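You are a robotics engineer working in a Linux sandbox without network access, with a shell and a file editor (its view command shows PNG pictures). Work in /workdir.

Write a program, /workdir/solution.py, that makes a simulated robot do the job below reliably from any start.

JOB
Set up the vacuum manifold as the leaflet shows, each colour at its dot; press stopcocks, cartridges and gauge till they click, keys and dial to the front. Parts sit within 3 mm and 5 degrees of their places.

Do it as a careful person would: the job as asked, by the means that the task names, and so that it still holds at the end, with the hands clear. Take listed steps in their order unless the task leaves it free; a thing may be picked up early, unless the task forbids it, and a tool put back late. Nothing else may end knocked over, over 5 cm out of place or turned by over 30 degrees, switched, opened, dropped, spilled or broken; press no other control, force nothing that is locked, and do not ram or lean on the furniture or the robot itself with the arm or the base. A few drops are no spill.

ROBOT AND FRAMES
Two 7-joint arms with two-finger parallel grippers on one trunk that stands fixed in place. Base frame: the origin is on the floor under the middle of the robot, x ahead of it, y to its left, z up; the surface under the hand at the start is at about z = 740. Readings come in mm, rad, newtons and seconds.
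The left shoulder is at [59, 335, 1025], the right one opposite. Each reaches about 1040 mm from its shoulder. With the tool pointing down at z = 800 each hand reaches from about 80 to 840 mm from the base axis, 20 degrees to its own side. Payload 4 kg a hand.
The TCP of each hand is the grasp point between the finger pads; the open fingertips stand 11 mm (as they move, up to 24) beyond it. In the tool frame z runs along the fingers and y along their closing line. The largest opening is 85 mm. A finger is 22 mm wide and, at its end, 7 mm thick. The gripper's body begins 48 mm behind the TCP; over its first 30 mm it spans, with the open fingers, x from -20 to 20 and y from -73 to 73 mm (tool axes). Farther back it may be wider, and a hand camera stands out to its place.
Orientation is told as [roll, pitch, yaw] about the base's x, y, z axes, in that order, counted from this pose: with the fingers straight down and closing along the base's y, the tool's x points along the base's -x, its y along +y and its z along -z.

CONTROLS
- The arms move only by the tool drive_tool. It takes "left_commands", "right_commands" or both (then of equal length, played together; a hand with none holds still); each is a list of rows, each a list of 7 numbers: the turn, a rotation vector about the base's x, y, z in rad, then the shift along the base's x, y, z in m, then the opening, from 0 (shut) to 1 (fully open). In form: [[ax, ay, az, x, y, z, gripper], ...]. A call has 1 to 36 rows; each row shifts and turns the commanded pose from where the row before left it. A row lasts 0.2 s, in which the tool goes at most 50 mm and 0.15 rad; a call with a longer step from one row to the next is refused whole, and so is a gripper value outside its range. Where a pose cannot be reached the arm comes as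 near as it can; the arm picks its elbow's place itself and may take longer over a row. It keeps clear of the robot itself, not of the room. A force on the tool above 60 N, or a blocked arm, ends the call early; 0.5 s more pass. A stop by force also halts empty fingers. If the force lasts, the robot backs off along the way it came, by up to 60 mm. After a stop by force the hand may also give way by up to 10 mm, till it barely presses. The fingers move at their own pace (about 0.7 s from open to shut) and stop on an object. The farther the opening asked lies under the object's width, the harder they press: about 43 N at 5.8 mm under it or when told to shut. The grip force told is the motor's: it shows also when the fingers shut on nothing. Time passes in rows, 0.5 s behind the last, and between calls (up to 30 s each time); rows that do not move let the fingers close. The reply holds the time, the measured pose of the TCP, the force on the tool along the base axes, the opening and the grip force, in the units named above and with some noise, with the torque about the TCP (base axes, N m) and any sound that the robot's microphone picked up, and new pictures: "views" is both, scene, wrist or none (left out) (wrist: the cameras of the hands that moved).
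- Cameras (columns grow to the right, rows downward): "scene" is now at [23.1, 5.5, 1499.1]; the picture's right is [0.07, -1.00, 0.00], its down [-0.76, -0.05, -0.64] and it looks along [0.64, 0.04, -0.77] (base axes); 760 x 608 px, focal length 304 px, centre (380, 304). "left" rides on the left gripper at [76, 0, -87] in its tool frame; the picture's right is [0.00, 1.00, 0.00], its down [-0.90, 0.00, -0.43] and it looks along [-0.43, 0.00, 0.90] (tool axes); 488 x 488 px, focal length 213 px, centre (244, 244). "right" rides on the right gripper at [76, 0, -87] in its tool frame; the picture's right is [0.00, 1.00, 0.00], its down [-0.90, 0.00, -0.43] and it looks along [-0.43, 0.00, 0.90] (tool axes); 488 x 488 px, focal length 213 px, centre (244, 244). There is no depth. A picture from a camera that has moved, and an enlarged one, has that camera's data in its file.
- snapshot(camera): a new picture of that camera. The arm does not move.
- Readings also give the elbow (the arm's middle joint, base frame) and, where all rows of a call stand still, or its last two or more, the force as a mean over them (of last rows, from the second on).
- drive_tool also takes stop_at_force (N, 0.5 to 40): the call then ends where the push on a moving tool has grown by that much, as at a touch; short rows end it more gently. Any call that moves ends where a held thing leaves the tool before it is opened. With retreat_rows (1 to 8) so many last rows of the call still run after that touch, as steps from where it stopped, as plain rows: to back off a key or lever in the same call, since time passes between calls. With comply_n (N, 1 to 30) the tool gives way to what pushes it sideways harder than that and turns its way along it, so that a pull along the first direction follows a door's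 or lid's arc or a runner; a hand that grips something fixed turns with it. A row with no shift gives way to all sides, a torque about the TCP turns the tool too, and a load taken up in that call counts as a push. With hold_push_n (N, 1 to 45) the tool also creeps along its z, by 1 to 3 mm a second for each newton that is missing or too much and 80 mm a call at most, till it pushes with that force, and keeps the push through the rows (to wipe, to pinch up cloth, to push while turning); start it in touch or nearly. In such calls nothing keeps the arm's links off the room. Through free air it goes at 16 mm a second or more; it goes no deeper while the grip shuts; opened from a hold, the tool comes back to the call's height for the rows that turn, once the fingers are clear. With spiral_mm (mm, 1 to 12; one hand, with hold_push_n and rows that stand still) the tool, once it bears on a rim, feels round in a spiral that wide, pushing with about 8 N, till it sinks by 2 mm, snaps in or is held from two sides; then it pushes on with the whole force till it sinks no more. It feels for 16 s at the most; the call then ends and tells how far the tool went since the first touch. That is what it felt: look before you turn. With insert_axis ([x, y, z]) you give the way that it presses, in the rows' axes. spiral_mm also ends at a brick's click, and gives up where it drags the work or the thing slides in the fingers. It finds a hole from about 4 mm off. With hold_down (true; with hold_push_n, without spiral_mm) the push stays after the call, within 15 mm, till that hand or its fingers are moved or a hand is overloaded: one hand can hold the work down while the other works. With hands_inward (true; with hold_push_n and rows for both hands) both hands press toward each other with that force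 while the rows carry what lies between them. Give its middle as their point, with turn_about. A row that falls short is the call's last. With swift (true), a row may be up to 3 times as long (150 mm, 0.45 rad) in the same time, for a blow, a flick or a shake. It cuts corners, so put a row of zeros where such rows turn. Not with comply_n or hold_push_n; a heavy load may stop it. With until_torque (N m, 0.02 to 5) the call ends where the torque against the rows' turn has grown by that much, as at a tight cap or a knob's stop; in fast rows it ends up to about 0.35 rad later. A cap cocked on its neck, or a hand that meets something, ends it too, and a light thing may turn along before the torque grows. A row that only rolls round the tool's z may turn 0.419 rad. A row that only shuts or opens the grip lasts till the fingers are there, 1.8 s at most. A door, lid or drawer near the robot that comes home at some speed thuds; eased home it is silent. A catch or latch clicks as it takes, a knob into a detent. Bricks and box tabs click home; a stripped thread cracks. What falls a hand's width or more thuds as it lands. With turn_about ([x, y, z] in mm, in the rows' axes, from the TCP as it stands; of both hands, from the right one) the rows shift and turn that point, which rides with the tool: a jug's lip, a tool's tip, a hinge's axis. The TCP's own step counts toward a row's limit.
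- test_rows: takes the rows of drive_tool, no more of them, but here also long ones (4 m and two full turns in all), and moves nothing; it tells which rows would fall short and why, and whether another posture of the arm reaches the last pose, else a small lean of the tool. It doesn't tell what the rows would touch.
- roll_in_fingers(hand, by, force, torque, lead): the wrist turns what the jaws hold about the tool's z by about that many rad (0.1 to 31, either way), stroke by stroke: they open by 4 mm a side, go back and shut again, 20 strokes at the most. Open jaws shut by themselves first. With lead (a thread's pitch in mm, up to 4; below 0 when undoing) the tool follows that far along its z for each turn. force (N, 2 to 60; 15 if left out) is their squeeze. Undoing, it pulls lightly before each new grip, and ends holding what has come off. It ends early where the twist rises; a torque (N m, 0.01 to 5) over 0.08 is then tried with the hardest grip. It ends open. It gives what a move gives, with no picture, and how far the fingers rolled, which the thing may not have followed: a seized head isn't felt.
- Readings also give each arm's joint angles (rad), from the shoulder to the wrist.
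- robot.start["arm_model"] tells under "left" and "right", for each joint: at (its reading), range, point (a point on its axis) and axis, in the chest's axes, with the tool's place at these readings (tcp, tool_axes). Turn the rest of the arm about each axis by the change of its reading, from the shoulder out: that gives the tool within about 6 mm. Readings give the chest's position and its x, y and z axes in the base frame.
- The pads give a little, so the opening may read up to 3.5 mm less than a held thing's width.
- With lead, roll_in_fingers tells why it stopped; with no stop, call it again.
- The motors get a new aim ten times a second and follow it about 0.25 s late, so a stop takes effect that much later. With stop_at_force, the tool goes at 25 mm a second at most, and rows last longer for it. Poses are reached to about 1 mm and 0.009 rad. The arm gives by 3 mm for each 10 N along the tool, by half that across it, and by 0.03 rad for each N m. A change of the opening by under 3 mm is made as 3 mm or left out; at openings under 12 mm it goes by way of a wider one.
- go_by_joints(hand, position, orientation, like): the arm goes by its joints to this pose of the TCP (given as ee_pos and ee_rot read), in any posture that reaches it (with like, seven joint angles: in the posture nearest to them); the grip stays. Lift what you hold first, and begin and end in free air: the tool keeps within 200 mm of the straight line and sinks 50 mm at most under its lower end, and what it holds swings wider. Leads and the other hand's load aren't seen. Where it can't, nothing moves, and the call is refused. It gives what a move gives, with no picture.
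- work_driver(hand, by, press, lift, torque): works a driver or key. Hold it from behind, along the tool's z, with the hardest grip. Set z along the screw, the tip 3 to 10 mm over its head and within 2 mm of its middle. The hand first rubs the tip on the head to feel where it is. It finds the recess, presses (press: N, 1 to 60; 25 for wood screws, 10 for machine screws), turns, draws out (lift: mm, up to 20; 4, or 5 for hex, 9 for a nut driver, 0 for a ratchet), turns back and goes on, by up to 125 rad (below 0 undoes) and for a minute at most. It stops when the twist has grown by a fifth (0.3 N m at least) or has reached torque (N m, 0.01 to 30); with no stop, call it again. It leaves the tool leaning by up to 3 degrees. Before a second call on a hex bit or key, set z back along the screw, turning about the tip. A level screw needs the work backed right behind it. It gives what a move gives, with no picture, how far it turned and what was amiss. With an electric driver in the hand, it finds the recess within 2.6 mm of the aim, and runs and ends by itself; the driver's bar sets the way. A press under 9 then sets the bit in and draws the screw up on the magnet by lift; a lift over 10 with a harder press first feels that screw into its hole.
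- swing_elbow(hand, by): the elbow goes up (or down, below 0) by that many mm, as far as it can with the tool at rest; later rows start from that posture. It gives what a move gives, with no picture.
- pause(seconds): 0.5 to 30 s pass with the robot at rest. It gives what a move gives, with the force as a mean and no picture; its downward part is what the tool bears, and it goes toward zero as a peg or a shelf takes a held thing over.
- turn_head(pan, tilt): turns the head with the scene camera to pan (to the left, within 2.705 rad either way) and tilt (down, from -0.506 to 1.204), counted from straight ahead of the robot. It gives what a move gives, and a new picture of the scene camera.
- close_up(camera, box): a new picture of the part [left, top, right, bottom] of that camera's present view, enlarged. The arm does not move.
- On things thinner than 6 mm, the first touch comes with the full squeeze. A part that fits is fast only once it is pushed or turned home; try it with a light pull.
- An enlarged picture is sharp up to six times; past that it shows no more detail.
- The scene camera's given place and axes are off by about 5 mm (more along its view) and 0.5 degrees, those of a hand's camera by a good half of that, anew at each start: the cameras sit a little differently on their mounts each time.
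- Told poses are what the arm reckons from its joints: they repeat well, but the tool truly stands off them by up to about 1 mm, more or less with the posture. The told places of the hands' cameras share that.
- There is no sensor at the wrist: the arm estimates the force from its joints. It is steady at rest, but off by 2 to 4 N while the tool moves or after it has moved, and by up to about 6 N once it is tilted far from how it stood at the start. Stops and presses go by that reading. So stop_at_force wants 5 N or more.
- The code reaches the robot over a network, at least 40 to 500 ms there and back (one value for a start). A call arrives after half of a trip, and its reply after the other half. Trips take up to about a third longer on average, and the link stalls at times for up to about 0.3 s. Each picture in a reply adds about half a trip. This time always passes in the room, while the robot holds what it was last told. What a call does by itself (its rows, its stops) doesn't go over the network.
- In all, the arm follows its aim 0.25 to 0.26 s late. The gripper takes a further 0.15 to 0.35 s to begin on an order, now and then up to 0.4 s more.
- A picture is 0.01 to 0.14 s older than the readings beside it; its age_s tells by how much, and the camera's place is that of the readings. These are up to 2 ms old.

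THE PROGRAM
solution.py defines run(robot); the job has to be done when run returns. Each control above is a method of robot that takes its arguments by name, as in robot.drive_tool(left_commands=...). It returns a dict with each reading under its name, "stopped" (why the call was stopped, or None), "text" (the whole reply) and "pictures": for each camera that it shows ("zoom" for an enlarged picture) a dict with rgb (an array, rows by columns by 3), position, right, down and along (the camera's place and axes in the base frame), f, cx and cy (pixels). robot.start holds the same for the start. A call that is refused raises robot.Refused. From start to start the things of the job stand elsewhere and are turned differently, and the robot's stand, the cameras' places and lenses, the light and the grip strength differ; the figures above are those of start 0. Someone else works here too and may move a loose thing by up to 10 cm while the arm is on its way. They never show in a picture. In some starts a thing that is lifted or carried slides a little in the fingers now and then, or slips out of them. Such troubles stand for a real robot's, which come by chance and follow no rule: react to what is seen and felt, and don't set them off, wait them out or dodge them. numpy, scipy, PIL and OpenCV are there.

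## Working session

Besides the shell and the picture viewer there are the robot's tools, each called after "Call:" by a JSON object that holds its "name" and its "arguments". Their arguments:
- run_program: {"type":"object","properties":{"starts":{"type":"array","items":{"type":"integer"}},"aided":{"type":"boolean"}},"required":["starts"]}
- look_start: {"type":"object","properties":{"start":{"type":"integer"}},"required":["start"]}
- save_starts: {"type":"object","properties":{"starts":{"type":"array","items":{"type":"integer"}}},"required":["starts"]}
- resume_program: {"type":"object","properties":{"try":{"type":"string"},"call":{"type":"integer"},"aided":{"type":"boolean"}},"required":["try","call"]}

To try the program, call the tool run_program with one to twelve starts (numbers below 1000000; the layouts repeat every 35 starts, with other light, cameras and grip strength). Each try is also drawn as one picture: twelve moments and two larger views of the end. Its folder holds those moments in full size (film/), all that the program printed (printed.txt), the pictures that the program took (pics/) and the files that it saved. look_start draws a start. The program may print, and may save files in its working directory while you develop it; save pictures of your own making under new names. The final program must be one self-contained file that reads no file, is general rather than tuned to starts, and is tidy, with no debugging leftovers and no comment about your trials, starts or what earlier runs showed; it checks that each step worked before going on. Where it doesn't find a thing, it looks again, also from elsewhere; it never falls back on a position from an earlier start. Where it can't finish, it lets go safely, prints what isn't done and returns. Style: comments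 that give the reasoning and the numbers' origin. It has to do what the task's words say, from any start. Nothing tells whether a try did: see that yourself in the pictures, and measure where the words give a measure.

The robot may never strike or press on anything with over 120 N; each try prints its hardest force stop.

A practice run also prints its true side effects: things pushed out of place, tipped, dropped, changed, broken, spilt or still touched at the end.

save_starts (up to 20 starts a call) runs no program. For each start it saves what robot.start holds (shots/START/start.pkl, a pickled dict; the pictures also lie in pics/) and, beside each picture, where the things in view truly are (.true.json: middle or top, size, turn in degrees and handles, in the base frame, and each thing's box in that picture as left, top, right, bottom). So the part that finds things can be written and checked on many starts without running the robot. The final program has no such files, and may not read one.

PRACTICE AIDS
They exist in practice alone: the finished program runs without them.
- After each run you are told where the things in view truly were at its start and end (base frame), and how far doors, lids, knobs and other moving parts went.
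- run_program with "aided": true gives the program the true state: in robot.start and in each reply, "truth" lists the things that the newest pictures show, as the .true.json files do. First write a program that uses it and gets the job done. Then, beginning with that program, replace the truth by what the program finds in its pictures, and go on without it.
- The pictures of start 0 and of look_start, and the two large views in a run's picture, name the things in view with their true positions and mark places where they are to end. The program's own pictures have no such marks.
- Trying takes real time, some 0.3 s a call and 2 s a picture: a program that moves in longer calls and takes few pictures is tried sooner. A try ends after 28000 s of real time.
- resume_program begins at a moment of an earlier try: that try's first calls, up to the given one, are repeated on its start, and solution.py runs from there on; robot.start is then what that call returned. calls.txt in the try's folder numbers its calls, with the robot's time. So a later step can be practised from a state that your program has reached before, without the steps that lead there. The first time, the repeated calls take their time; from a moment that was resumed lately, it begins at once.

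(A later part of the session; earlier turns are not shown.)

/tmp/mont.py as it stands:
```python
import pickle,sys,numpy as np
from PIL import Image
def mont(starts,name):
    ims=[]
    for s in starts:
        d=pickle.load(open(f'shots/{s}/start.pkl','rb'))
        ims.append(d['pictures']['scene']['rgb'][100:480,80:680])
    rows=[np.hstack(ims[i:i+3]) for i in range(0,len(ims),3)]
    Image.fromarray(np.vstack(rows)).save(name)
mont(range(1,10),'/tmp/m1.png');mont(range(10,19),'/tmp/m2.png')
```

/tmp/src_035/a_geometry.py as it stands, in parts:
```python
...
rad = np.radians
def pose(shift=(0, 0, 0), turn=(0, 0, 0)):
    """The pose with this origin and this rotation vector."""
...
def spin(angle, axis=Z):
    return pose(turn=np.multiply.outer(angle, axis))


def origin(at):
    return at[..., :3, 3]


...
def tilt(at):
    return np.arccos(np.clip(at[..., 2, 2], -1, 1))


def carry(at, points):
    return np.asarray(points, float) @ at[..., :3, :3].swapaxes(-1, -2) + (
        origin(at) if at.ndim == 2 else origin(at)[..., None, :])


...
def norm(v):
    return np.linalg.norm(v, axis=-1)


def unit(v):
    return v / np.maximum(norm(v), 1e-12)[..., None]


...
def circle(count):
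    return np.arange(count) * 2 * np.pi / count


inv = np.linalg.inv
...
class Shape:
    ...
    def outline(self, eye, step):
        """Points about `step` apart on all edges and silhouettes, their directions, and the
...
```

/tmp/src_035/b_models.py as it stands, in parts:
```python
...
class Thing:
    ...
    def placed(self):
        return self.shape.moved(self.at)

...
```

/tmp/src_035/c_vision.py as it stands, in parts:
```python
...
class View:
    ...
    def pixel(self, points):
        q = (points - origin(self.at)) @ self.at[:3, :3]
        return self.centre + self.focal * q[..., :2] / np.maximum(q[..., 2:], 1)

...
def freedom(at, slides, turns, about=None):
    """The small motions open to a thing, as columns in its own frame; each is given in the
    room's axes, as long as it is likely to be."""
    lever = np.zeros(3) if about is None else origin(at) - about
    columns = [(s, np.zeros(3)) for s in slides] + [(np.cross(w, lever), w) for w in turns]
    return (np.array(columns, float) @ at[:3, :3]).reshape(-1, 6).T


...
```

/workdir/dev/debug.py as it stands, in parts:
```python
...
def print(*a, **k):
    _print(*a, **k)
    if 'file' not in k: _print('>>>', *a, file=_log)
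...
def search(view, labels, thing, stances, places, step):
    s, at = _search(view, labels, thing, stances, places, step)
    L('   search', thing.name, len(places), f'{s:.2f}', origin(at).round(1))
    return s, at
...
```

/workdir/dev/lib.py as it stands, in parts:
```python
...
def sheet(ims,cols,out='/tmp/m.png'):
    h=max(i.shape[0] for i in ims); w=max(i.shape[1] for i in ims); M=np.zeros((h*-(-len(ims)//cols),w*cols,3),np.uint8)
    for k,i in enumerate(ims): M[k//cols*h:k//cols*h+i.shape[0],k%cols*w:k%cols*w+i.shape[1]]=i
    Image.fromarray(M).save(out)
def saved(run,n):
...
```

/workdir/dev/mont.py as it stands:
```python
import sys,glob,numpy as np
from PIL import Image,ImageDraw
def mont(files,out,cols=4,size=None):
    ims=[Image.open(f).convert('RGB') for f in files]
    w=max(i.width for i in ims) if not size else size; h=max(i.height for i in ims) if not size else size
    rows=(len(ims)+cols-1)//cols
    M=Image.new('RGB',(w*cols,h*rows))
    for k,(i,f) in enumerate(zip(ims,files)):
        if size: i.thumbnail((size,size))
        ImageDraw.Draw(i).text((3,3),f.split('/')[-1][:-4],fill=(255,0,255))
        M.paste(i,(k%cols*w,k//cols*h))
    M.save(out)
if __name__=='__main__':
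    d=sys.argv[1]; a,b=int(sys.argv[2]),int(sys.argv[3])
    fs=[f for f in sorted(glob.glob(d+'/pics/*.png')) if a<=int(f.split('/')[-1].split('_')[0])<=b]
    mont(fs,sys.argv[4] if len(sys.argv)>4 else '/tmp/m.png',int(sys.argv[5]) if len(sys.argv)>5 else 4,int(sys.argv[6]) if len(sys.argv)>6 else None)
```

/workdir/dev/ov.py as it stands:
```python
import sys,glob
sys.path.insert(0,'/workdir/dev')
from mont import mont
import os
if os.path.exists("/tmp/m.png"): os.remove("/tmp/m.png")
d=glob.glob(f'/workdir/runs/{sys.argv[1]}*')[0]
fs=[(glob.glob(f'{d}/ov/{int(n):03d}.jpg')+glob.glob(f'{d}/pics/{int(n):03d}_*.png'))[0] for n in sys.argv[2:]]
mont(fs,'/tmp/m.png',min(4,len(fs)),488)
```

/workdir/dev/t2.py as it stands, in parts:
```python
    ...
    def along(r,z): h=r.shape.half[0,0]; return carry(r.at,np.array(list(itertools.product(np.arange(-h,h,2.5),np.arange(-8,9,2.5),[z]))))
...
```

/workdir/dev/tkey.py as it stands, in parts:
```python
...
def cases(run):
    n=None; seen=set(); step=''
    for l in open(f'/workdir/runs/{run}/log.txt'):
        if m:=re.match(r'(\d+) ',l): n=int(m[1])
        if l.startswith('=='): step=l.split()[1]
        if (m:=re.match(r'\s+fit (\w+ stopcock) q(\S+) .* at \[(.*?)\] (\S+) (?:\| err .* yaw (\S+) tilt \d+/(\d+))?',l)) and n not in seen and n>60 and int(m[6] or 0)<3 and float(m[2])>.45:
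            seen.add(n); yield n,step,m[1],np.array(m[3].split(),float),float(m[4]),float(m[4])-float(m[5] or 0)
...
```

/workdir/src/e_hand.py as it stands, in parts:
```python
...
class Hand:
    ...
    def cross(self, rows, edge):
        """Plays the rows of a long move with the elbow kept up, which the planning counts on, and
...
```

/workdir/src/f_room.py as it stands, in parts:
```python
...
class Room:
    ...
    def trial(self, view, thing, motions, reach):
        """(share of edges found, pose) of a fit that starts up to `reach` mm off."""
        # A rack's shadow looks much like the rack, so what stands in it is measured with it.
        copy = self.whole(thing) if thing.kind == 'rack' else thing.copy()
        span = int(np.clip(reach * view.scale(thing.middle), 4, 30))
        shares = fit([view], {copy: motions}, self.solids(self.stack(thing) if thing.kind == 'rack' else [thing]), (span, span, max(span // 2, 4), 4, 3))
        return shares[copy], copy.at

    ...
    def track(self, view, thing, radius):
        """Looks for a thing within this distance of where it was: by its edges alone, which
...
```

View /tmp/m.png

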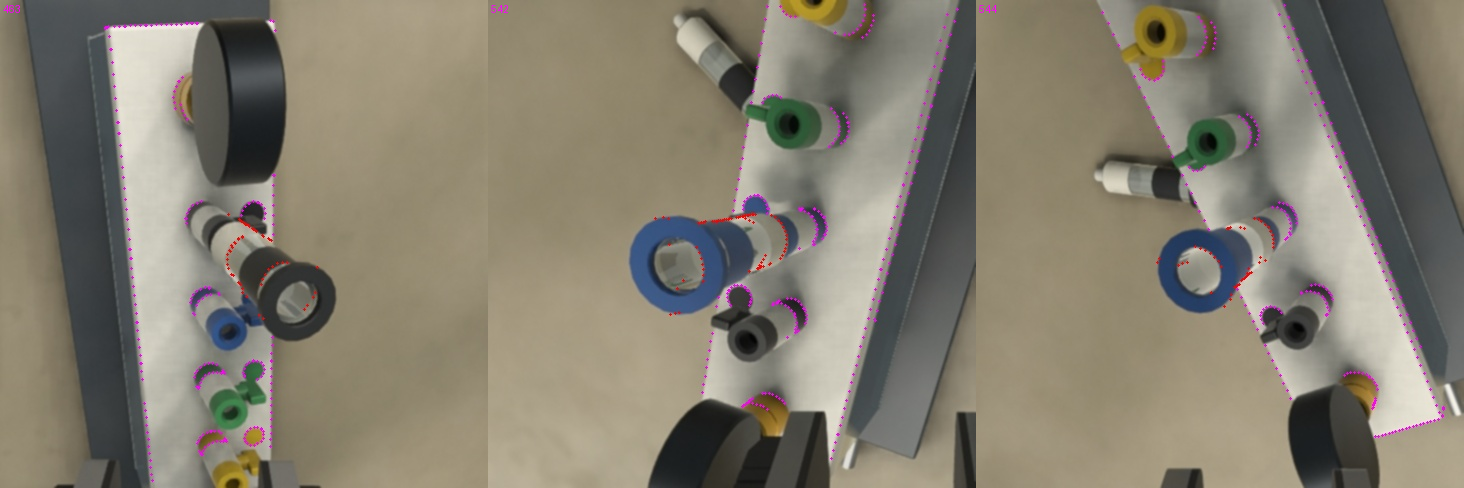

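```bash
cd /workdir; grep -v "fit key" runs/038_start7/log.txt | awk '/^476 /,/^514 /' | cut -c1-180 | grep -v search; python3 dev/ov.py 038_start7 514 521 526
```

```text
476 snapshot {'camera': 'left'}
== find_fallen black cartridge cpu109
477 t892 l drive 23 [ -42.2  652.  -110.6] at [463.7, 765.3, 810.9] F [1.1, -1.5, -0.4] w 18.2 0.1 q [-0.702, 1.117, 0.379, 0.81, -0.321, 1.524, 0.164]
478 close_up {'camera': 'left', 'box': [162, 157, 324, 319]}
479 t898 l drive 22 [ 0.1 -0.2 -0.6] at [463.8, 764.8, 810.6] F [1.4, -0.6, 1.0] w 18.2 0.0 q [-0.468, 0.991, 0.756, 1.251, -0.675, 1.161, -1.304]
480 t900 l swing 1 [0 0 0] at [464.0, 765.0, 811.0] F [0.4, -1.5, -0.2] w 18.2 0.0
481 close_up {'camera': 'left', 'box': [167, 161, 329, 323]}
   fit black cartridge q0.03 d [-2.8  1.  -5.3] [6.1 7.5 0.6] at [517.6 744.6 745. ] 140.9 
   fit black cartridge q0.06 d [2.  1.9 0.4] [0.9 0.8 1.5] at [519.6 746.5 745.5] 141.3 
   fit black cartridge q0.09 d [-0.1 -0.6 -0.8] [-0.   1.  -0.9] at [519.5 745.9 744.7] 143.7 
   fit black cartridge q0.04 d [ 5.   3.2 -3.6] [4.8 9.2 6. ] at [522.8 751.3 776.3] -45.7 
   fit black cartridge q0.05 d [ 1.2  2.3 -1.9] [0.7 2.7 2.6] at [524.  753.5 774.4] -47.3 
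   fit black cartridge q0.04 d [-1.6 -3.5 -3.2] [ 2.6  2.6 -3.5] at [522.4 750.1 771.2] -51.7 
482 t907 l drive 28 [  56.  -350.   109.5] at [519.3, 414.5, 921.6] F [2.4, -1.0, -1.1] w 18.2 0.1 q [-0.447, 0.73, -0.485, 1.321, 0.272, 1.426, -0.234]
483 t908 l swing 1 [0 0 0] at [519.5, 414.6, 921.6] F [2.1, -1.2, -1.5] w 18.2 0.0
484 snapshot {'camera': 'left'}
== find_fallen black cartridge cpu111
485 t916 l drive 29 [-242.5 -329.3 -111.3] at [276.6, 85.7, 809.4] F [1.2, 0.5, 0.1] w 18.2 0.1 q [0.314, 0.791, -0.85, 1.951, 0.651, 1.016, 0.49]
486 t918 l swing 1 [0 0 0] at [277.0, 85.3, 809.7] F [1.7, 0.2, 0.0] w 18.2 0.0
487 close_up {'camera': 'left', 'box': [205, 115, 367, 277]}
488 t922 l drive 12 [  0.  -50.    0.6] at [276.9, 35.2, 810.7] F [0.9, 2.0, -0.9] w 18.2 0.0
489 close_up {'camera': 'left', 'box': [213, 128, 375, 290]}
   fit black cartridge q0.12 d [-0.1 -1.5  1.9] [ 4.6 -1.2  2.7] at [216.9  91.6 781.8] 90.8 
   fit black cartridge q0.17 d [-0.4 -2.3  3. ] [ 3.8 -0.6  0.2] at [216.5  89.3 784.8] 90.1 
   fit black cartridge q0.18 d [-0.1 -0.5  0.8] [ 1.1 -0.3 -0.2] at [216.4  88.7 785.6] 89.5 
490 t931 l drive 36 [363.1 379.8  69.8] at [640.3, 415.9, 880.3] F [-0.9, -1.6, 0.6] w 18.2 0.0 q [0.117, 0.663, 0.442, 1.564, -0.436, 0.742, -0.675]
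491 snapshot {'camera': 'left'}
== find_fallen black cartridge cpu114
492 t936 l drive 15 [-156.   102.1  -56.2] at [484.3, 517.4, 824.5] F [1.8, -0.9, -0.8] w 18.2 0.1 q [-0.272, 0.796, 0.25, 1.466, -0.175, 1.164, 0.161]
493 close_up {'camera': 'left', 'box': [153, 147, 315, 309]}
494 t942 l drive 22 [49.9 50.6 -0.4] at [534.1, 567.9, 824.4] F [1.2, -0.8, -0.6] w 18.2 0.0 q [-0.55, 0.944, -0.202, 1.145, 0.175, 1.337, 1.677]
495 close_up {'camera': 'left', 'box': [207, 112, 369, 274]}
496 t947 l drive 18 [ 105.9 -462.9   56.1] at [640.1, 105.4, 880.4] F [0.9, -0.6, -0.9] w 18.2 0.1 q [0.272, 0.721, -0.18, 1.405, 0.197, 0.768, 0.857]
497 snapshot {'camera': 'left'}
== find_fallen black cartridge cpu116
498 t952 l drive 16 [-86.9  84.6 -49.3] at [553.2, 190.0, 831.0] F [2.1, -1.0, 0.5] w 18.2 0.1 q [0.321, 0.874, 0.066, 1.246, -0.026, 1.278, 0.122]
499 close_up {'camera': 'left', 'box': [229, 111, 406, 288]}
   fit black cartridge q0.19 d [-2.6  0.8  3. ] [ 1.2  5.9 -1.1] at [532.6 114.9 745.9] 53.6 
   fit black cartridge q0.22 d [-1.2  0.7  0.6] [ 0.2  1.4 -0.8] at [531.4 115.6 746.5] 55.2 
   fit black cartridge q0.23 d [-0.5 -0.  -1.2] [-1.1 -1.  -0.5] at [530.9 115.6 745.3] 51.8 
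   fit black cartridge q0.33 d [ 2.  -1.5 -0.6] [ 1.3 -0.7 -4. ] at [588.8 171.1 749.7] 59.7 
   fit black cartridge q0.35 d [-0.2  0.  -0.4] [0.3 0.4 0.1] at [588.6 171.1 749.2] 79.1 
   fit black cartridge q0.36 d [-0.2  0.  -0.5] [-0.5  0.2  0.1] at [588.3 171.1 748.7] 85.1 
   fit black cartridge q0.23 d [ 3.4 -1.  -6.7] [-5.5  9.3 -5.2] at [598.6 167.9 773.2] 28.8 
   fit black cartridge q0.35 d [-0.9  0.  -4.5] [2.6 8.4 1.4] at [597.7 168.  768.7] 55.4 
   fit black cartridge q0.42 d [-1.8  0.7 -5.8] [1.5 7.5 1.7] at [596.  168.6 762.9] 87.5 
   fit black cartridge q0.12 d [ 4.7 -0.5  6.6] [-0.4  0.1 -0.3] at [553.9 137.5 808.7] -124.0 
   fit black cartridge q0.18 d [ 2.9 -0.4  3.7] [ 0.6  1.1 -0.5] at [556.8 137.1 812.3] -124.5 
   fit black cartridge q0.18 d [-0.4  0.1  0. ] [-0.2 -0.3 -0.3] at [556.4 137.2 812.3] -124.7 
500 t958 l drive 22 [ 50.  -50.    0.1] at [603.9, 139.7, 831.9] F [1.5, -0.1, 0.4] w 18.2 0.0 q [0.213, 1.058, -0.349, 0.892, 0.291, 1.489, 1.625]
501 close_up {'camera': 'left', 'box': [195, 126, 357, 288]}
   fit black cartridge q0.15 d [1.5 7.  1. ] [ 7.1 -0.1 -0. ] at [557.7 130.  734. ] -124.0 
   fit black cartridge q0.27 d [ 4.5 -0.8  3.3] [ 0.9 -3.8 -0.2] at [562.2 129.3 737.3] -123.8 
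   fit black cartridge q0.25 d [ 0.4  0.4 -0.2] [ 0.3 -0.4  0.3] at [562.6 129.7 737.1] -123.5 
   fit black cartridge q0.31 d [ 0.8 -1.6 -4.1] [-1.1  4.9 -6.3] at [579.9 170.4 738.7] -135.0 
   fit black cartridge q0.37 d [-0.3  2.  -2.9] [-1.8 -4.1  2.4] at [579.7 172.4 735.8] -126.1 
   fit black cartridge q0.34 d [ 0.   1.5 -2.4] [-0.  -1.2 -0.1] at [579.7 173.9 733.4] -124.6 
   fit black cartridge q0.34 d [ 2.3 -2.4 -1.8] [ -3.8  -2.1 -10. ] at [589.1 170.2 748.5] -65.7 
   fit black cartridge q0.80 d [ 0.5  0.2 -1.7] [-1.1 -0.2 -4.1] at [589.6 170.4 746.8] -72.0 
   fit black cartridge q0.77 d [ 0.2  0.1 -0.1] [ 0.5 -0.8 -0.4] at [589.8 170.5 746.7] -62.8 
   fit black cartridge q0.26 d [-0.7 -0.   3.4] [ 0.4 -1.8  0.5] at [593.6 154.9 783.3] 22.4 
   fit black cartridge q0.32 d [-0.1 -0.3  0.7] [ 0.3 -0.4 -0.1] at [593.6 154.6 784.1] 22.5 
   fit black cartridge q0.35 d [ 0.  -0.1  0.4] [-0.   0.2  0.2] at [593.6 154.5 784.4] 22.7 
   fit black cartridge q0.19 d [0.9 0.3 1.3] [-1.8 -0.6 -0.1] at [549.1 134.4 803.3] 89.9 
   fit black cartridge q0.24 d [ 0.2 -1.1  1.4] [ 0.6 -0.2 -0.1] at [549.3 133.3 804.8] 89.8 
   fit black cartridge q0.26 d [ 0.3 -1.9  2.8] [ 1.  -0.6 -0.1] at [549.6 131.4 807.6] 89.8 
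== pick black cartridge cpu119
== plan black cartridge cpu119
== install blue cartridge cpu120
== pick blue cartridge cpu120
== plan blue cartridge cpu120
   plan right cost 1.0 width (15, 27) spot (0, 0, 15) lean 30 direct
502 t967 l drive 32 [-223.9  420.3  168.1] at [379.9, 560.2, 999.4] F [1.6, -1.3, -0.3] w 18.2 0.1 q [-0.374, 0.251, 0.325, 1.733, -0.091, 1.169, 0.115]
503 t973 r drive 26 [ 246.6  169.9 -119.8] at [665.9, -159.9, 880.8] F [-0.6, -0.6, -0.6] w 28.5 0.1 q [0.545, 0.887, 0.054, 1.154, 0.538, 1.143, 1.363]
504 snapshot {'camera': 'right'}
   fit blue cartridge q0.83 d [-0.7  1.   0. ] [0.  0.  0.1] at [ 665.7 -158.5  748.5] 106.2 | err [ 0.7 -0.5 -0.5] yaw 0 tilt 0/0
== plan blue cartridge cpu120
   plan right cost 1.0 width (15, 27) spot (0, 0, 15) lean 30 direct
505 t975 r drive 5 [ -6.5  11.8 -31.6] at [659.4, -147.7, 849.3] F [-0.8, 0.3, 0.7] w 28.5 0.0
506 close_up {'camera': 'right', 'box': [150, 143, 312, 305]}
   fit blue cartridge q0.77 d [ 0.2 -0.8  0. ] [0.  0.  2.6] at [ 665.9 -159.3  748.5] 108.8 | err [ 0.9 -1.3 -0.5] yaw 0 tilt 0/0
   fit blue cartridge q0.77 d [0.2 0.2 0. ] [0. 0. 3.] at [ 665.9 -159.3  748.5] 109.2 | err [ 0.9 -1.3 -0.5] yaw 0 tilt 0/0
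507 t976 r drive 1 [-0.3 -1.4 -0.1] at [659.1, -149.7, 849.3] F [-1.6, 0.6, 0.9] w 28.5 0.1
508 t977 r drive 1 [ 0.   0.6 -0.1] at [659.0, -148.3, 849.4] F [-1.3, 0.3, 0.8] w 28.5 0.1
509 t978 r drive 1 [ 0.1 -0.8 -0.2] at [659.4, -149.7, 848.4] F [-0.2, 1.7, 1.3] w 28.5 0.1
510 t981 r drive 12 [  0.    0.  -58.2] at [659.8, -149.8, 789.8] F [-1.2, -0.9, 0.6] w 28.5 0.0
511 t982 r drive 1 [-0.7  0.7  0.4] at [659.1, -148.5, 790.8] F [-0.9, -0.5, 0.1] w 28.5 0.1
512 t983 r drive 1 [ 0.  -0.6 -0.6] at [659.3, -149.8, 788.9] F [-1.4, -0.7, -0.2] w 28.5 0.2
513 t984 r drive 1 [0. 0. 0.] at [659.1, -149.8, 790.5] F [-1.7, -0.8, 0.0] w 16.0 44.8
514 close_up {'camera': 'right', 'box': [144, 223, 306, 385]}
```

View /tmp/m.png

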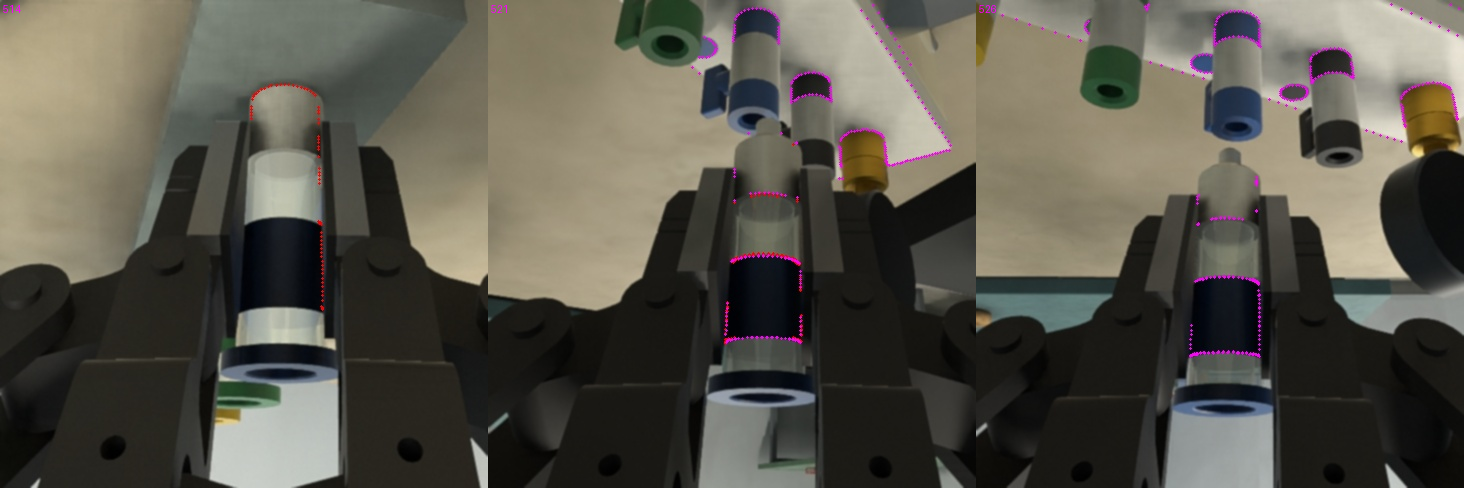

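```bash
cd /workdir; cat > /tmp/cp.py <<'E'
import re,glob,sys
for f in sorted(glob.glob('runs/03[3-9]_start*/log.txt')):
    L=open(f).read().split('\n')
    plan=None
    for i,l in enumerate(L):
        if l.startswith('== plan'): name=' '.join(l.split()[2:-1])
        if l.startswith('   plan'): plan=l
        m=re.search(r'drive 1 \[0\. 0\. 0\.\].* w ([\d.]+) (\d\d\.\d)',l)
        if m and 'cartridge' in name and i+2<len(L) and 'close_up' in L[i+1] and 'fit' in L[i+2]:
            # first follow fits
            j=i+3; fits=[]
            while j<len(L) and not L[j].startswith('== enter') and len(fits)<3:
                if 'fit '+name in L[j]: fits.append(L[j])
                j+=1
            box=L[i+1].split('box')[1]
            print(f[5:16], l.split()[0], 'w',m.group(1), re.search(r'spot.*lean \d+',plan).group(0), box, re.search(r'q\d\.\d+',L[i+2]).group(0), '|', [re.search(r'q\d\.\d+',x).group(0) for x in fits], fits and fits[0].split('|')[-1][:24])
E
python3 /tmp/cp.py
```

```text
035_start1/ 543 w 16.0 spot (0, 0, 15) lean 30 ': [163, 228, 325, 390]} q0.43 | ['q0.21', 'q0.24', 'q0.44']  err [-1.5  1.7 -0.4] ya
035_start1/ 573 w 16.0 spot (0, 0, 15) lean 30 ': [157, 226, 319, 388]} q0.35 | ['q0.38', 'q0.31', 'q0.45']    fit black cartridge q
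035_start1/ 608 w 16.0 spot (0, 0, 15) lean 30 ': [169, 226, 331, 388]} q0.36 | ['q0.26', 'q0.30', 'q0.32']  err [3.6 4.7 8.2] yaw 0
035_start1/ 633 w 15.6 spot (36, 0, -5.5) lean 37 ': [170, 197, 332, 359]} q0.47 | ['q0.73', 'q0.79', 'q0.80']  err [-0.9  1.5 -1.6] ya
035_start1/ 704 w 15.6 spot (0, 0, 15) lean 30 ': [162, 228, 324, 390]} q0.37 | ['q0.15', 'q0.31', 'q0.44']  err [ 1.4 -0.3 -0.4] ya
037_start7/ 442 w 19.8 spot (0, 0, 45) lean 0 ': [153, 176, 315, 338]} q0.55 | ['q0.63', 'q0.63', 'q0.63']    fit black cartridge q
037_start7/ 550 w 20.9 spot (0, 0, 45) lean 0 ': [156, 176, 318, 338]} q0.59 | ['q0.67', 'q0.70', 'q0.69']    fit black cartridge q
037_start7/ 734 w 16.0 spot (36, 0, -7) lean 52 ': [151, 204, 313, 366]} q0.65 | ['q0.59', 'q0.59', 'q0.59']    fit black cartridge q
038_start17 413 w 20.9 spot (0, 0, 45) lean 0 ': [165, 176, 327, 338]} q0.60 | ['q0.62', 'q0.62', 'q0.62']    fit black cartridge q
038_start17 460 w 16.0 spot (0, 0, 15) lean 30 ': [158, 226, 320, 388]} q0.34 | ['q0.22', 'q0.27', 'q0.54']  err [-1.3 -1.2 -0.7] ya
038_start17 490 w 16.0 spot (0, 0, 15) lean 30 ': [163, 223, 325, 385]} q0.41 | ['q0.41', 'q0.41', 'q0.62']  err [-1.  -0.4 -0.2] ya
038_start17 543 w 15.7 spot (0, 0, 15) lean 30 ': [169, 225, 331, 387]} q0.40 | ['q0.38', 'q0.36', 'q0.57']  err [-0.8  0.1 -0.5] ya
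038_start17 578 w 16.0 spot (0, 0, 15) lean 30 ': [173, 224, 335, 386]} q0.34 | ['q0.47', 'q0.48', 'q0.59']  err [-1.  -0.4  0.3] ya
038_start7/ 437 w 19.8 spot (0, 0, 45) lean 0 ': [154, 176, 316, 338]} q0.57 | ['q0.75', 'q0.75', 'q0.77']    fit black cartridge q
038_start7/ 513 w 16.0 spot (0, 0, 15) lean 30 ': [144, 223, 306, 385]} q0.22 | ['q0.31', 'q0.30', 'q0.59']  err [-2.   3.6  0.4] ya
038_start7/ 852 w 16.0 spot (30, 0, -7) lean 90 ': [164, 210, 326, 372]} q0.41 | ['q0.72', 'q0.72', 'q0.79']  err [-1.9  1.   1.3] ya
038_start7/ 870 w 16.0 spot (36, 0, -7) lean 45 ': [155, 206, 317, 368]} q0.64 | ['q0.15', 'q0.24', 'q0.17']  err [-0.7  2.  -0.2] ya
038_start7/ 960 w 16.0 spot (0, 0, 15) lean 30 ': [145, 225, 307, 387]} q0.24 | ['q0.22', 'q0.34', 'q0.59']  err [ 2.  -0.2 -0.6] ya
038_start7/ 1014 w 16.0 spot (0, 0, 15) lean 30 ': [144, 225, 306, 387]} q0.31 | ['q0.39', 'q0.36', 'q0.61']  err [-2.6  4.2 -0.1] ya
038_start7/ 1054 w 16.0 spot (0, 0, 15) lean 30 ': [145, 223, 307, 385]} q0.17 | ['q0.27', 'q0.31', 'q0.53']  err [-2.9  4.4 -1. ] ya
038_start7/ 1089 w 15.6 spot (0, 0, 15) lean 30 ': [164, 224, 326, 386]} q0.32 | ['q0.12', 'q0.33', 'q0.59']  err [-0.8  0.7 -0.6] ya
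038_start7/ 1148 w 16.0 spot (8, 0, -7) lean 90 ': [155, 240, 317, 402]} q0.55 | ['q0.71', 'q0.71', 'q0.67']    fit black cartridge q
038_start7/ 1165 w 16.0 spot (26, 0, -7) lean 52 ': [156, 221, 318, 383]} q0.43 | ['q0.16', 'q0.17', 'q0.37']    fit black cartridge q
038_start7/ 1203 w 20.5 spot (0, 0, 45) lean 0 ': [159, 176, 321, 338]} q0.53 | ['q0.64', 'q0.65', 'q0.64']    fit black cartridge q
038_start9/ 470 w 20.5 spot (0, 0, 45) lean 23 ': [162, 175, 324, 337]} q0.46 | ['q0.44', 'q0.48', 'q0.59']    fit black cartridge q
038_start9/ 624 w 15.1 spot (0, 0, 15) lean 30 ': [166, 195, 328, 357]} q0.85 | ['q0.84', 'q0.84', 'q0.82']  err [-1.1  2.2 -0.2] ya
038_start9/ 654 w 15.7 spot (0, 0, 15) lean 30 ': [165, 196, 327, 358]} q0.79 | ['q0.77', 'q0.77', 'q0.85']  err [-0.7  1.7  0.1] ya
038_start9/ 688 w 15.9 spot (0, 0, 15) lean 45 ': [156, 214, 318, 376]} q0.21 | ['q0.23', 'q0.13', 'q0.26']  err [ 0.6 -1.4 -0.9] ya
038_start9/ 725 w 15.9 spot (0, 0, 15) lean 53 ': [158, 210, 320, 372]} q0.17 | ['q0.26', 'q0.37', 'q0.36']  err [ 1.2 -1.2  0.3] ya
```

```bash
cd /workdir; cat dev/lib.py; ls runs/038_start7/pics | head -5; ls runs/038_start7/pics | wc -l; ls runs/038_start7/pics | grep -c true; ls runs/038_start7
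```

```text
import sys,glob
sys.path.insert(0,'/workdir/dev')
for f in sorted(glob.glob('/workdir/src/*.py')): exec(compile(open(f).read(),f,'exec'))
from PIL import Image
np.set_printoptions(precision=2,suppress=True,linewidth=200)
def toolpose(r,h): return pose(r[h+'_ee_pos'],Rotation.from_euler('xyz',r[h+'_ee_rot']).as_rotvec())@spin(np.pi,Y)
def handshape(r,h): w=r[h+'_grip_width']; return (fingers_shape(w)+wrist_shape(w)).moved(toolpose(r,h))
LAB=RGB.copy(); LAB[PAINT['glass']]=(0,255,255); LAB[PAINT['grey']]=(150,150,200); LAB[PAINT['any']]=(255,0,255); LAB[PAINT['white']]=255; LAB[PAINT['black']]=0
def drawn(view,things,scale=1,others=None):
    im=cv2.resize(np.clip(view.rgb,0,255).astype(np.uint8),None,fx=scale,fy=scale,interpolation=cv2.INTER_CUBIC)
    for t in things:
        if not t.known: continue
        rest=union([view.blind]+[u.placed for u in things if u is not t and u.known])
        P=carry(t.at,edges(view,t,rest,3).points)
        for p in view.pixel(P): cv2.circle(im,tuple(np.round((p+.5)*scale-.5).astype(int)),1,(255,0,255),-1)
    return im
def sheet(ims,cols,out='/tmp/m.png'):
    h=max(i.shape[0] for i in ims); w=max(i.shape[1] for i in ims); M=np.zeros((h*-(-len(ims)//cols),w*cols,3),np.uint8)
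    for k,i in enumerate(ims): M[k//cols*h:k//cols*h+i.shape[0],k%cols*w:k%cols*w+i.shape[1]]=i
    Image.fromarray(M).save(out)
def saved(run,n):
    "the view and the room as they were at call n of a run"
    import pickle
    d=pickle.load(open(glob.glob(f'/workdir/runs/{run}*/ov/{n:03d}.pkl')[0],'rb'))
    class Rb: Refused=Exception; start=pickle.load(open('/workdir/shots/0/start.pkl','rb'))
    room=Room(Link(Rb)); cam=Camera(3,.3); cam.mount,cam.gain=d['mount'],d['gain']
    for t,(at,h) in zip(room.things,d['things']): t.found=at is not None and at[2,3]>0; t.at=np.eye(4) if at is None else at; t.host=None if h is None else room.things[h]
    room.tools=d['tools']; room.table=d.get('table',np.array([(170,-540),(960,800.)])); room.by={t.name:t for t in room.things}
    return View(dict(d['picture'],rgb=cv2.imdecode(d['picture']['rgb'],1)),cam,Shape(*d['blind'])).balance(room.solids()),room
000_left.json
000_left.png
000_right.json
000_right.png
000_scene.json
776
0
calls.txt
film
film.png
log.txt
ov
pics
printed.txt
solution.py
```

```bash
cd /workdir; cat > /tmp/t1.py <<'E'
import sys; sys.path.insert(0,'/workdir/dev'); from lib import *
ims=[]
for run,n,name in (('038_start7',514,'blue'),('038_start7',961,None),('038_start7',1015,None),('038_start7',1055,None),('038_start17',461,None),('038_start17',491,None),('038_start17',544,None),('035_start1',544,None)):
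    v,room=saved(run,n)
    tool=min(room.tools,key=lambda t:norm(origin(t)-origin(v.at)))
    t=min(room.cartridges,key=lambda c:norm(c.middle-origin(tool)))
    print(run,n,t.name,'dist',norm(t.middle-origin(v.at)).round(),'slant',np.degrees(np.arccos(-unit(t.middle-origin(v.at))[2])).round())
    closing=tool[:3,1]; along=unit(np.cross(closing,Z)); along*=np.sign(along@(t.middle-origin(v.at)))
    for lab,sl,sw,z in (('slide',1,0.01,0.01),('z',0.3,0.01,1.5),('z+slide',2,0.01,1.5),('all',2,5,1.5)):
        sh,at=room.trial(v,t,freedom(t.at,[sl*along,0.5*closing,z*Z],[rad(sw)*closing],about=t.middle),2)
        d=carry(at,31*Z)-carry(t.at,31*Z)
        print('  ',lab,round(sh,2),'away %.1f side %.1f z %.1f'%(d@along,d@closing,d[2]),'tilt %.1f'%np.degrees(tilt(at)))
    im=cv2.resize(np.clip(255*(v.rgb/255)**0.6,0,255).astype(np.uint8),None,fx=1,fy=1)
    pts,_,_=t.placed.outline(origin(v.at),0.7)
    for p in v.pixel(pts): cv2.circle(im,tuple(np.round(p).astype(int)),0,(255,0,255),-1)
    ims.append(im)
sheet(ims[:6],3)
E
python3 /tmp/t1.py
```

```text
038_start7 514 blue cartridge dist 133.0 slant 68.0
   slide 0.22 away -1.2 side -0.4 z -0.0 tilt 0.0
   z 0.54 away -0.6 side -0.4 z 2.3 tilt 0.0
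   z+slide 0.53 away -1.1 side -0.3 z 2.4 tilt 0.0
   all 0.57 away -0.7 side -0.3 z 2.2 tilt 0.6
038_start7 961 blue cartridge dist 133.0 slant 68.0
   slide 0.24 away 1.7 side -0.2 z -0.0 tilt 0.0
   z 0.48 away -0.4 side -0.2 z 1.6 tilt 0.0
   z+slide 0.51 away -1.5 side -0.2 z 2.1 tilt 0.0
   all 0.54 away -0.1 side -0.2 z 1.3 tilt 2.0
038_start7 1015 green cartridge dist 133.0 slant 68.0
   slide 0.26 away 1.6 side -0.2 z 0.0 tilt 0.0
   z 0.53 away -0.7 side 0.2 z 1.8 tilt 0.0
   z+slide 0.6 away -1.8 side 0.3 z 2.2 tilt 0.0
   all 0.48 away -0.4 side 0.1 z 1.5 tilt 1.5
038_start7 1055 yellow cartridge dist 134.0 slant 68.0
   slide 0.17 away 1.9 side 0.0 z 0.0 tilt 0.0
   z 0.51 away -0.5 side -0.1 z 2.1 tilt 0.0
   z+slide 0.52 away -1.7 side -0.1 z 2.4 tilt 0.0
   all 0.53 away -0.6 side -0.0 z 1.8 tilt 1.5
038_start17 461 blue cartridge dist 128.0 slant 69.0
   slide 0.35 away 2.0 side 0.3 z 0.0 tilt 0.0
   z 0.66 away -0.6 side 0.4 z 1.5 tilt 0.0
   z+slide 0.66 away -1.1 side 0.5 z 1.7 tilt 0.0
   all 0.66 away -0.8 side 0.4 z 1.5 tilt 0.5
038_start17 491 green cartridge dist 135.0 slant 69.0
   slide 0.41 away 2.3 side 0.2 z -0.0 tilt 0.0
   z 0.61 away -0.1 side 0.4 z 1.0 tilt 0.0
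   z+slide 0.62 away -0.3 side 0.4 z 1.0 tilt 0.0
   all 0.62 away 0.3 side 0.3 z 0.8 tilt 0.8
038_start17 544 yellow cartridge dist 135.0 slant 68.0
   slide 0.37 away 2.7 side 0.1 z 0.0 tilt 0.0
   z 0.59 away -0.1 side -0.1 z 1.0 tilt 0.0
   z+slide 0.6 away -0.2 side -0.1 z 1.1 tilt 0.0
   all 0.59 away 0.2 side -0.1 z 0.8 tilt 0.5
035_start1 544 red cartridge dist 128.0 slant 69.0
   slide 0.43 away 1.8 side -1.5 z 0.0 tilt 0.0
   z 0.62 away 0.0 side -1.5 z 0.8 tilt 0.0
   z+slide 0.61 away 0.1 side -1.5 z 0.8 tilt 0.0
   all 0.6 away -0.1 side -1.5 z 0.9 tilt 0.3
```

View /tmp/m.png

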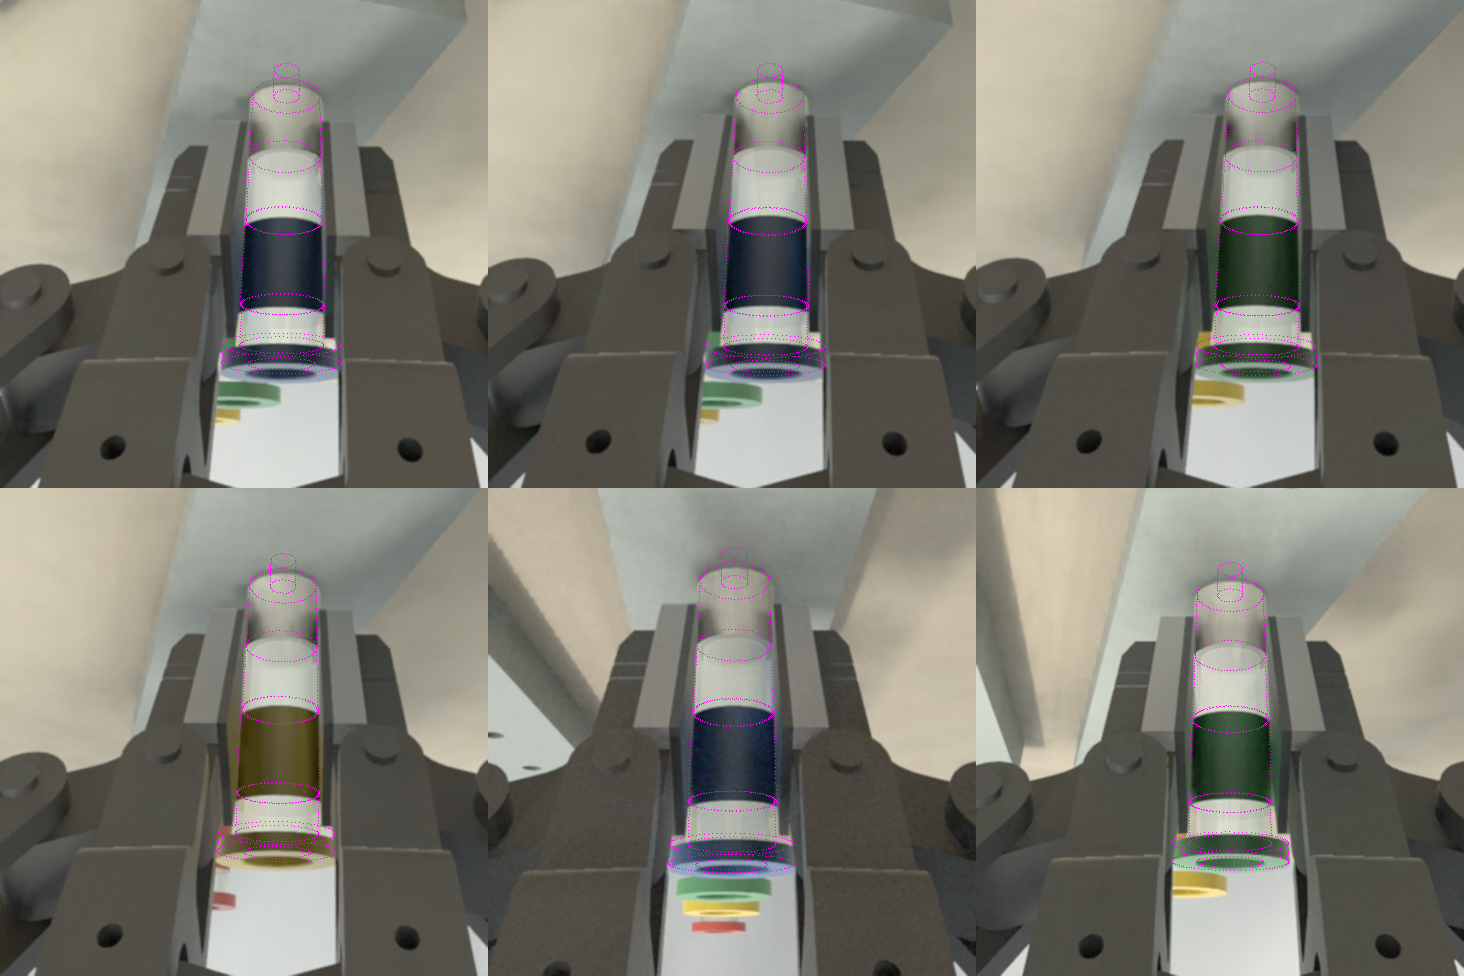

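```bash
cd /workdir; grep -n -E "== check|   check|>>>|== push_home|heard" runs/038_start7/log.txt | awk -F: '$1>1900' | cut -c1-150 | sed 's/drive.*heard/ heard/' | head -70; grep -v "fit key" runs/038_start7/log.txt | awk '/^1036 /,/^1045 /' | cut -c1-180
```

```text
1903:>>> not found: blue cartridge
1985:>>> not found: blue cartridge
2052:>>> not found: blue cartridge
2105:>>> not found: blue cartridge
2174:>>> not found: blue cartridge
2227:>>> not found: blue cartridge
2294:>>> not found: blue cartridge
2370:840 t1778 l drive 23 [ -55.6 -474.4   55.3] at [420.0, -105.6, 880.3] F [0.8, -2.0, -0.2] w 18.2 0.0 q [0.789, 0.606, -0.127, 1.627, 0.099, 0.653
2633:== check blue cartridge cpu285
2646:   check 1.33
2647:== push_home blue cartridge cpu286
2660:1003 t2022 r  heard: snap
2663:== check blue cartridge cpu287
2670:   check 0.79
2737:1038 t2081 r  heard: snap
2741:== check green cartridge cpu290
2754:   check 1.05
2815:1078 t2166 r  heard: snap
2819:== check yellow cartridge cpu294
2826:   check 0.36
2896:== check red cartridge cpu298
2909:   check 1.2
2910:== push_home red cartridge cpu300
2927:1134 t2258 r  heard: snap
2930:== check red cartridge cpu300
2936:   check 0.9
3090:== check black cartridge cpu313
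3103:   check 0.85
3104:== push_home black cartridge cpu315
3119:1239 t2440 r  heard: snap
3122:== check black cartridge cpu316
3127:   check 0.14
3128:== check plate cpu316
3135:   check 0.55
3138:>>> not done: green cartridge
1036 t2079 r drive 2 [-0.3 -0.4 -3. ] at [525.5, 70.1, 905.6] F [-1.7, -2.3, 18.2] w 16.0 45.0
1037 t2080 r drive 2 [-0.3 -0.2 -3. ] at [525.5, 70.0, 904.9] F [-1.1, -2.8, 22.6] w 16.0 44.8
1038 t2081 r drive 2 [-0.2 -0.3 -3. ] at [525.2, 70.7, 902.4] F [-1.1, -1.8, 22.2] w 16.0 45.1 heard: snap
1039 t2082 r drive 3 [ 1.3  1.5 16. ] at [525.2, 71.0, 902.5] F [-1.5, 0.7, 1.9] w 16.0 44.4
1040 t2084 r drive 1 [0. 0. 0.] at [525.3, 71.0, 902.5] F [-0.8, 0.8, 0.8] w 26.2 0.1
1041 t2085 r drive 6 [ 0.   0.  63.4] at [524.9, 70.2, 966.6] F [-2.6, -1.2, 2.0] w 27.0 0.0
== check green cartridge cpu290
1042 t2089 r drive 13 [-58.7 -41.2 -12.6] at [466.2, 29.6, 953.3] F [0.0, -0.4, 1.8] w 26.2 0.1 q [0.691, 0.459, -0.04, 1.607, 0.023, 0.813, -1.051]
1043 close_up {'camera': 'right', 'box': [103, 131, 265, 293]}
   fit plate q0.74 d [-0.3  0.8  0. ] [ 0.   0.  -0.1] at [498.2  89.7 819. ] 150.6 | err [-0.8  0.7  0. ] yaw -0 tilt 0/0
   search plate 21 0.10 [497.5  88.9 819. ]
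   fit plate q0.80 d [0.8 0.8 0. ] [0.  0.  1.4] at [498.3  89.7 819. ] 150.7 | err [-0.7  0.7  0. ] yaw -0 tilt 0/0
   fit green cartridge q0.46 d [ 0.1 -0.1  1.4] [ 3.9  3.5 -0.1] at [516.1  79.6 864.4] -59.5 | err [-0.   0.5  1.3] yaw 0 tilt 5/7
1044 t2093 r drive 12 [-0.2 50.2 40.7] at [466.1, 79.5, 994.1] F [0.7, -1.3, 1.9] w 26.2 0.0
1045 close_up {'camera': 'right', 'box': [141, 111, 303, 273]}
```

```bash
cd /workdir; cat > /tmp/t2.py <<'E'
import sys,re,time; sys.path.insert(0,'/workdir/dev'); from lib import *
run=sys.argv[1]
L=open(f'/workdir/runs/{run}/log.txt').read().split('\n')
cases=[]
for i,l in enumerate(L):
    if l.startswith('== check') and 'cartridge' in l:
        name=' '.join(l.split()[2:4]); j=i+1
        while not L[j].startswith('   check'):
            if 'close_up' in L[j]: n=int(L[j].split()[0])
            if 'fit '+name in L[j]: cases.append((n,name,L[j]))
            j+=1
for n,name,line in cases:
    v,room=saved(run,n); t=room.by[name]; room.track(v,room.plate,5); seat=t.at
    out=[]; t0=time.process_time()
    leans=[np.eye(4)]+[pose(4*Z,rad(a)*spin(b)[:3,0]) for a,k in ((0,1),(6,6),(12,6)) for b in circle(k)]
    for lean in leans:
        t.at=seat@lean
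        sh,at=room.trial(v,t,freedom(t.at,[0.5*X,0.5*Y,3*Z],rad([3*X,3*Y,5*Z])),4)
        m=inv(seat)@at; out.append((round(sh,2),origin(m).round(1).tolist(),round(np.degrees(tilt(m)),1)))
    print(n,name,'first',out[0],'best',max(out),'idx',out.index(max(out)),'|',line.split('|')[-1][-14:] if '|' in line else '', '%.1fs'%(time.process_time()-t0))
E
python3 /tmp/t2.py 038_start7
```

```text
460 black cartridge first (np.float64(0.33), [-0.4, 0.1, 2.5], np.float64(1.8)) best (np.float64(0.75), [0.1, -0.3, 6.4], np.float64(2.7)) idx 1 |  0.7s
463 black cartridge first (np.float64(0.2), [0.5, 0.1, -2.2], np.float64(0.6)) best (np.float64(0.74), [0.6, -0.7, 5.9], np.float64(3.4)) idx 1 |  0.9s
542 blue cartridge first (np.float64(0.24), [-0.1, 0.2, 2.8], np.float64(2.7)) best (np.float64(0.68), [-0.1, 0.3, 3.9], np.float64(6.4)) idx 4 | yaw 0 tilt 2/7 0.8s
544 blue cartridge first (np.float64(0.23), [-0.1, 0.2, 1.6], np.float64(1.6)) best (np.float64(0.58), [-0.1, 0.1, 3.8], np.float64(6.5)) idx 4 | yaw 0 tilt 2/7 0.8s
990 blue cartridge first (np.float64(0.7), [-0.1, -0.0, 4.1], np.float64(6.7)) best (np.float64(0.7), [-0.1, -0.0, 4.1], np.float64(6.8)) idx 6 | yaw 0 tilt 7/7 0.7s
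992 blue cartridge first (np.float64(0.25), [-0.4, -0.6, 1.4], np.float64(2.8)) best (np.float64(0.6), [-0.5, -0.4, 3.6], np.float64(6.3)) idx 6 | yaw 0 tilt 3/7 0.7s
1007 blue cartridge first (np.float64(0.72), [0.1, -0.0, 1.0], np.float64(4.0)) best (np.float64(0.73), [0.1, -0.0, 1.1], np.float64(4.1)) idx 6 | yaw 0 tilt 4/5 0.8s
1043 green cartridge first (np.float64(0.61), [-0.0, -0.1, 1.6], np.float64(6.0)) best (np.float64(0.74), [-0.3, -0.1, 1.2], np.float64(6.1)) idx 4 | yaw 0 tilt 5/7 0.8s
1045 green cartridge first (np.float64(0.21), [0.2, 0.1, 0.9], np.float64(1.5)) best (np.float64(0.59), [-0.6, -0.3, 1.4], np.float64(6.5)) idx 4 | yaw 0 tilt 2/7 0.9s
1083 yellow cartridge first (np.float64(0.78), [-0.3, 0.1, 0.8], np.float64(1.8)) best (np.float64(0.78), [-0.2, 0.1, 0.9], np.float64(1.8)) idx 2 | yaw 0 tilt 2/1 0.9s
1118 red cartridge first (np.float64(0.77), [-0.4, -0.1, 3.8], np.float64(6.0)) best (np.float64(0.77), [-0.4, -0.1, 3.9], np.float64(6.1)) idx 12 | yaw 0 tilt 6/6 0.9s
1121 red cartridge first (np.float64(0.3), [-0.4, -0.4, 4.4], np.float64(4.2)) best (np.float64(0.7), [-0.1, -0.8, 3.9], np.float64(6.6)) idx 5 | yaw 0 tilt 4/6 0.7s
1138 red cartridge first (np.float64(0.77), [-0.2, -0.3, 0.8], np.float64(4.5)) best (np.float64(0.78), [-0.2, -0.3, 0.9], np.float64(4.6)) idx 6 | yaw 0 tilt 5/5 0.9s
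1224 black cartridge first (np.float64(0.44), [0.1, 0.3, 7.8], np.float64(3.3)) best (np.float64(0.72), [-0.1, 0.2, 6.1], np.float64(1.2)) idx 5 |  0.7s
1226 black cartridge first (np.float64(0.69), [-0.5, 0.7, 6.0], np.float64(1.9)) best (np.float64(0.73), [-0.5, 0.7, 5.6], np.float64(2.2)) idx 1 |  0.9s
1243 black cartridge first (np.float64(0.69), [0.1, 0.4, 0.4], np.float64(0.7)) best (np.float64(0.7), [0.1, 0.3, 0.5], np.float64(0.6)) idx 1 |  0.7s
```

```bash
cd /workdir; cat > /tmp/tl.py <<'E'
import re,glob,sys
for f in sorted(glob.glob(f'/workdir/runs/{sys.argv[1]}_start*/log.txt')):
    L=open(f).read().split('\n'); last={}
    for i,l in enumerate(L):
        if l.startswith('== check'):
            name=' '.join(l.split()[2:-1]); j=i+1
            while j<len(L) and not L[j].startswith('   check'):
                if 'fit '+name in L[j]:
                    m=re.search(r'tilt (\d+)/(\d+)',L[j]); last[name]=m.group(0)[5:] if m else '?'
                j+=1
            if j<len(L): last[name]=last.get(name,'')+'('+L[j].split()[-1]+')'
    print(f.split('/')[3],' '.join(f"{''.join(w[:2] for w in k.split())}:{v}" for k,v in last.items() if 'vial' not in k))
E
python3 /tmp/tl.py '03[0-9]'
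```

```text
030_start8 
031_start0 yest:0/0(True)
032_start0 
033_start1 
034_start1 ch:0/0(0.1) pl:1/0(0.38) rest:0/0(0.14) grst:0/0(0.14)
035_start1 ch:0/0(0.19) pl:1/0(0.21) rest:0/0(0.18) grst:0/0(0.26) yest:1/0(0.42) blst:?(0.33) blst:1/0(0.22) ga:?(0.09) reca:1/0(0.14) blca:?(0.28)
036_start7 
037_start7 ch:0/0(0.16) pl:1/0(0.26) rest:1/0(0.14) grst:0/0(0.14) yest:1/0(0.68) blst:?(0.88) blst:1/0(0.29) ga:?(0.48)
038_start17 ch:1/0(0.2) pl:0/0(0.31) rest:1/0(0.33) grst:0/0(0.33) yest:1/0(0.39) blst:?(0.22) blst:1/0(0.91) ga:?(0.12) blca:?(0.19) blca:0/1(0.25) grca:3/4(0.62) yeca:3/4(0.65) reca:4/4(0.77)
038_start3 
038_start7 ch:0/0(0.21) pl:1/0(0.55) rest:1/0(0.13) grst:1/0(0.13) yest:1/0(0.86) blst:?(0.27) blst:1/0(0.41) ga:?(0.41) blca:?(0.14) blca:4/5(0.79) grca:2/7(1.05) yeca:2/1(0.36) reca:5/5(0.9)
038_start9 ch:1/0(0.17) pl:1/0(0.36) rest:0/0(0.18) grst:0/0(0.18) yest:0/0(0.15) blst:?(0.42) blst:0/0(0.16) ga:?(0.21) blca:?(0.39) blca:1/0(0.14) grca:0/0(0.11) yeca:2/1(0.37) reca:1/1(0.16)
```

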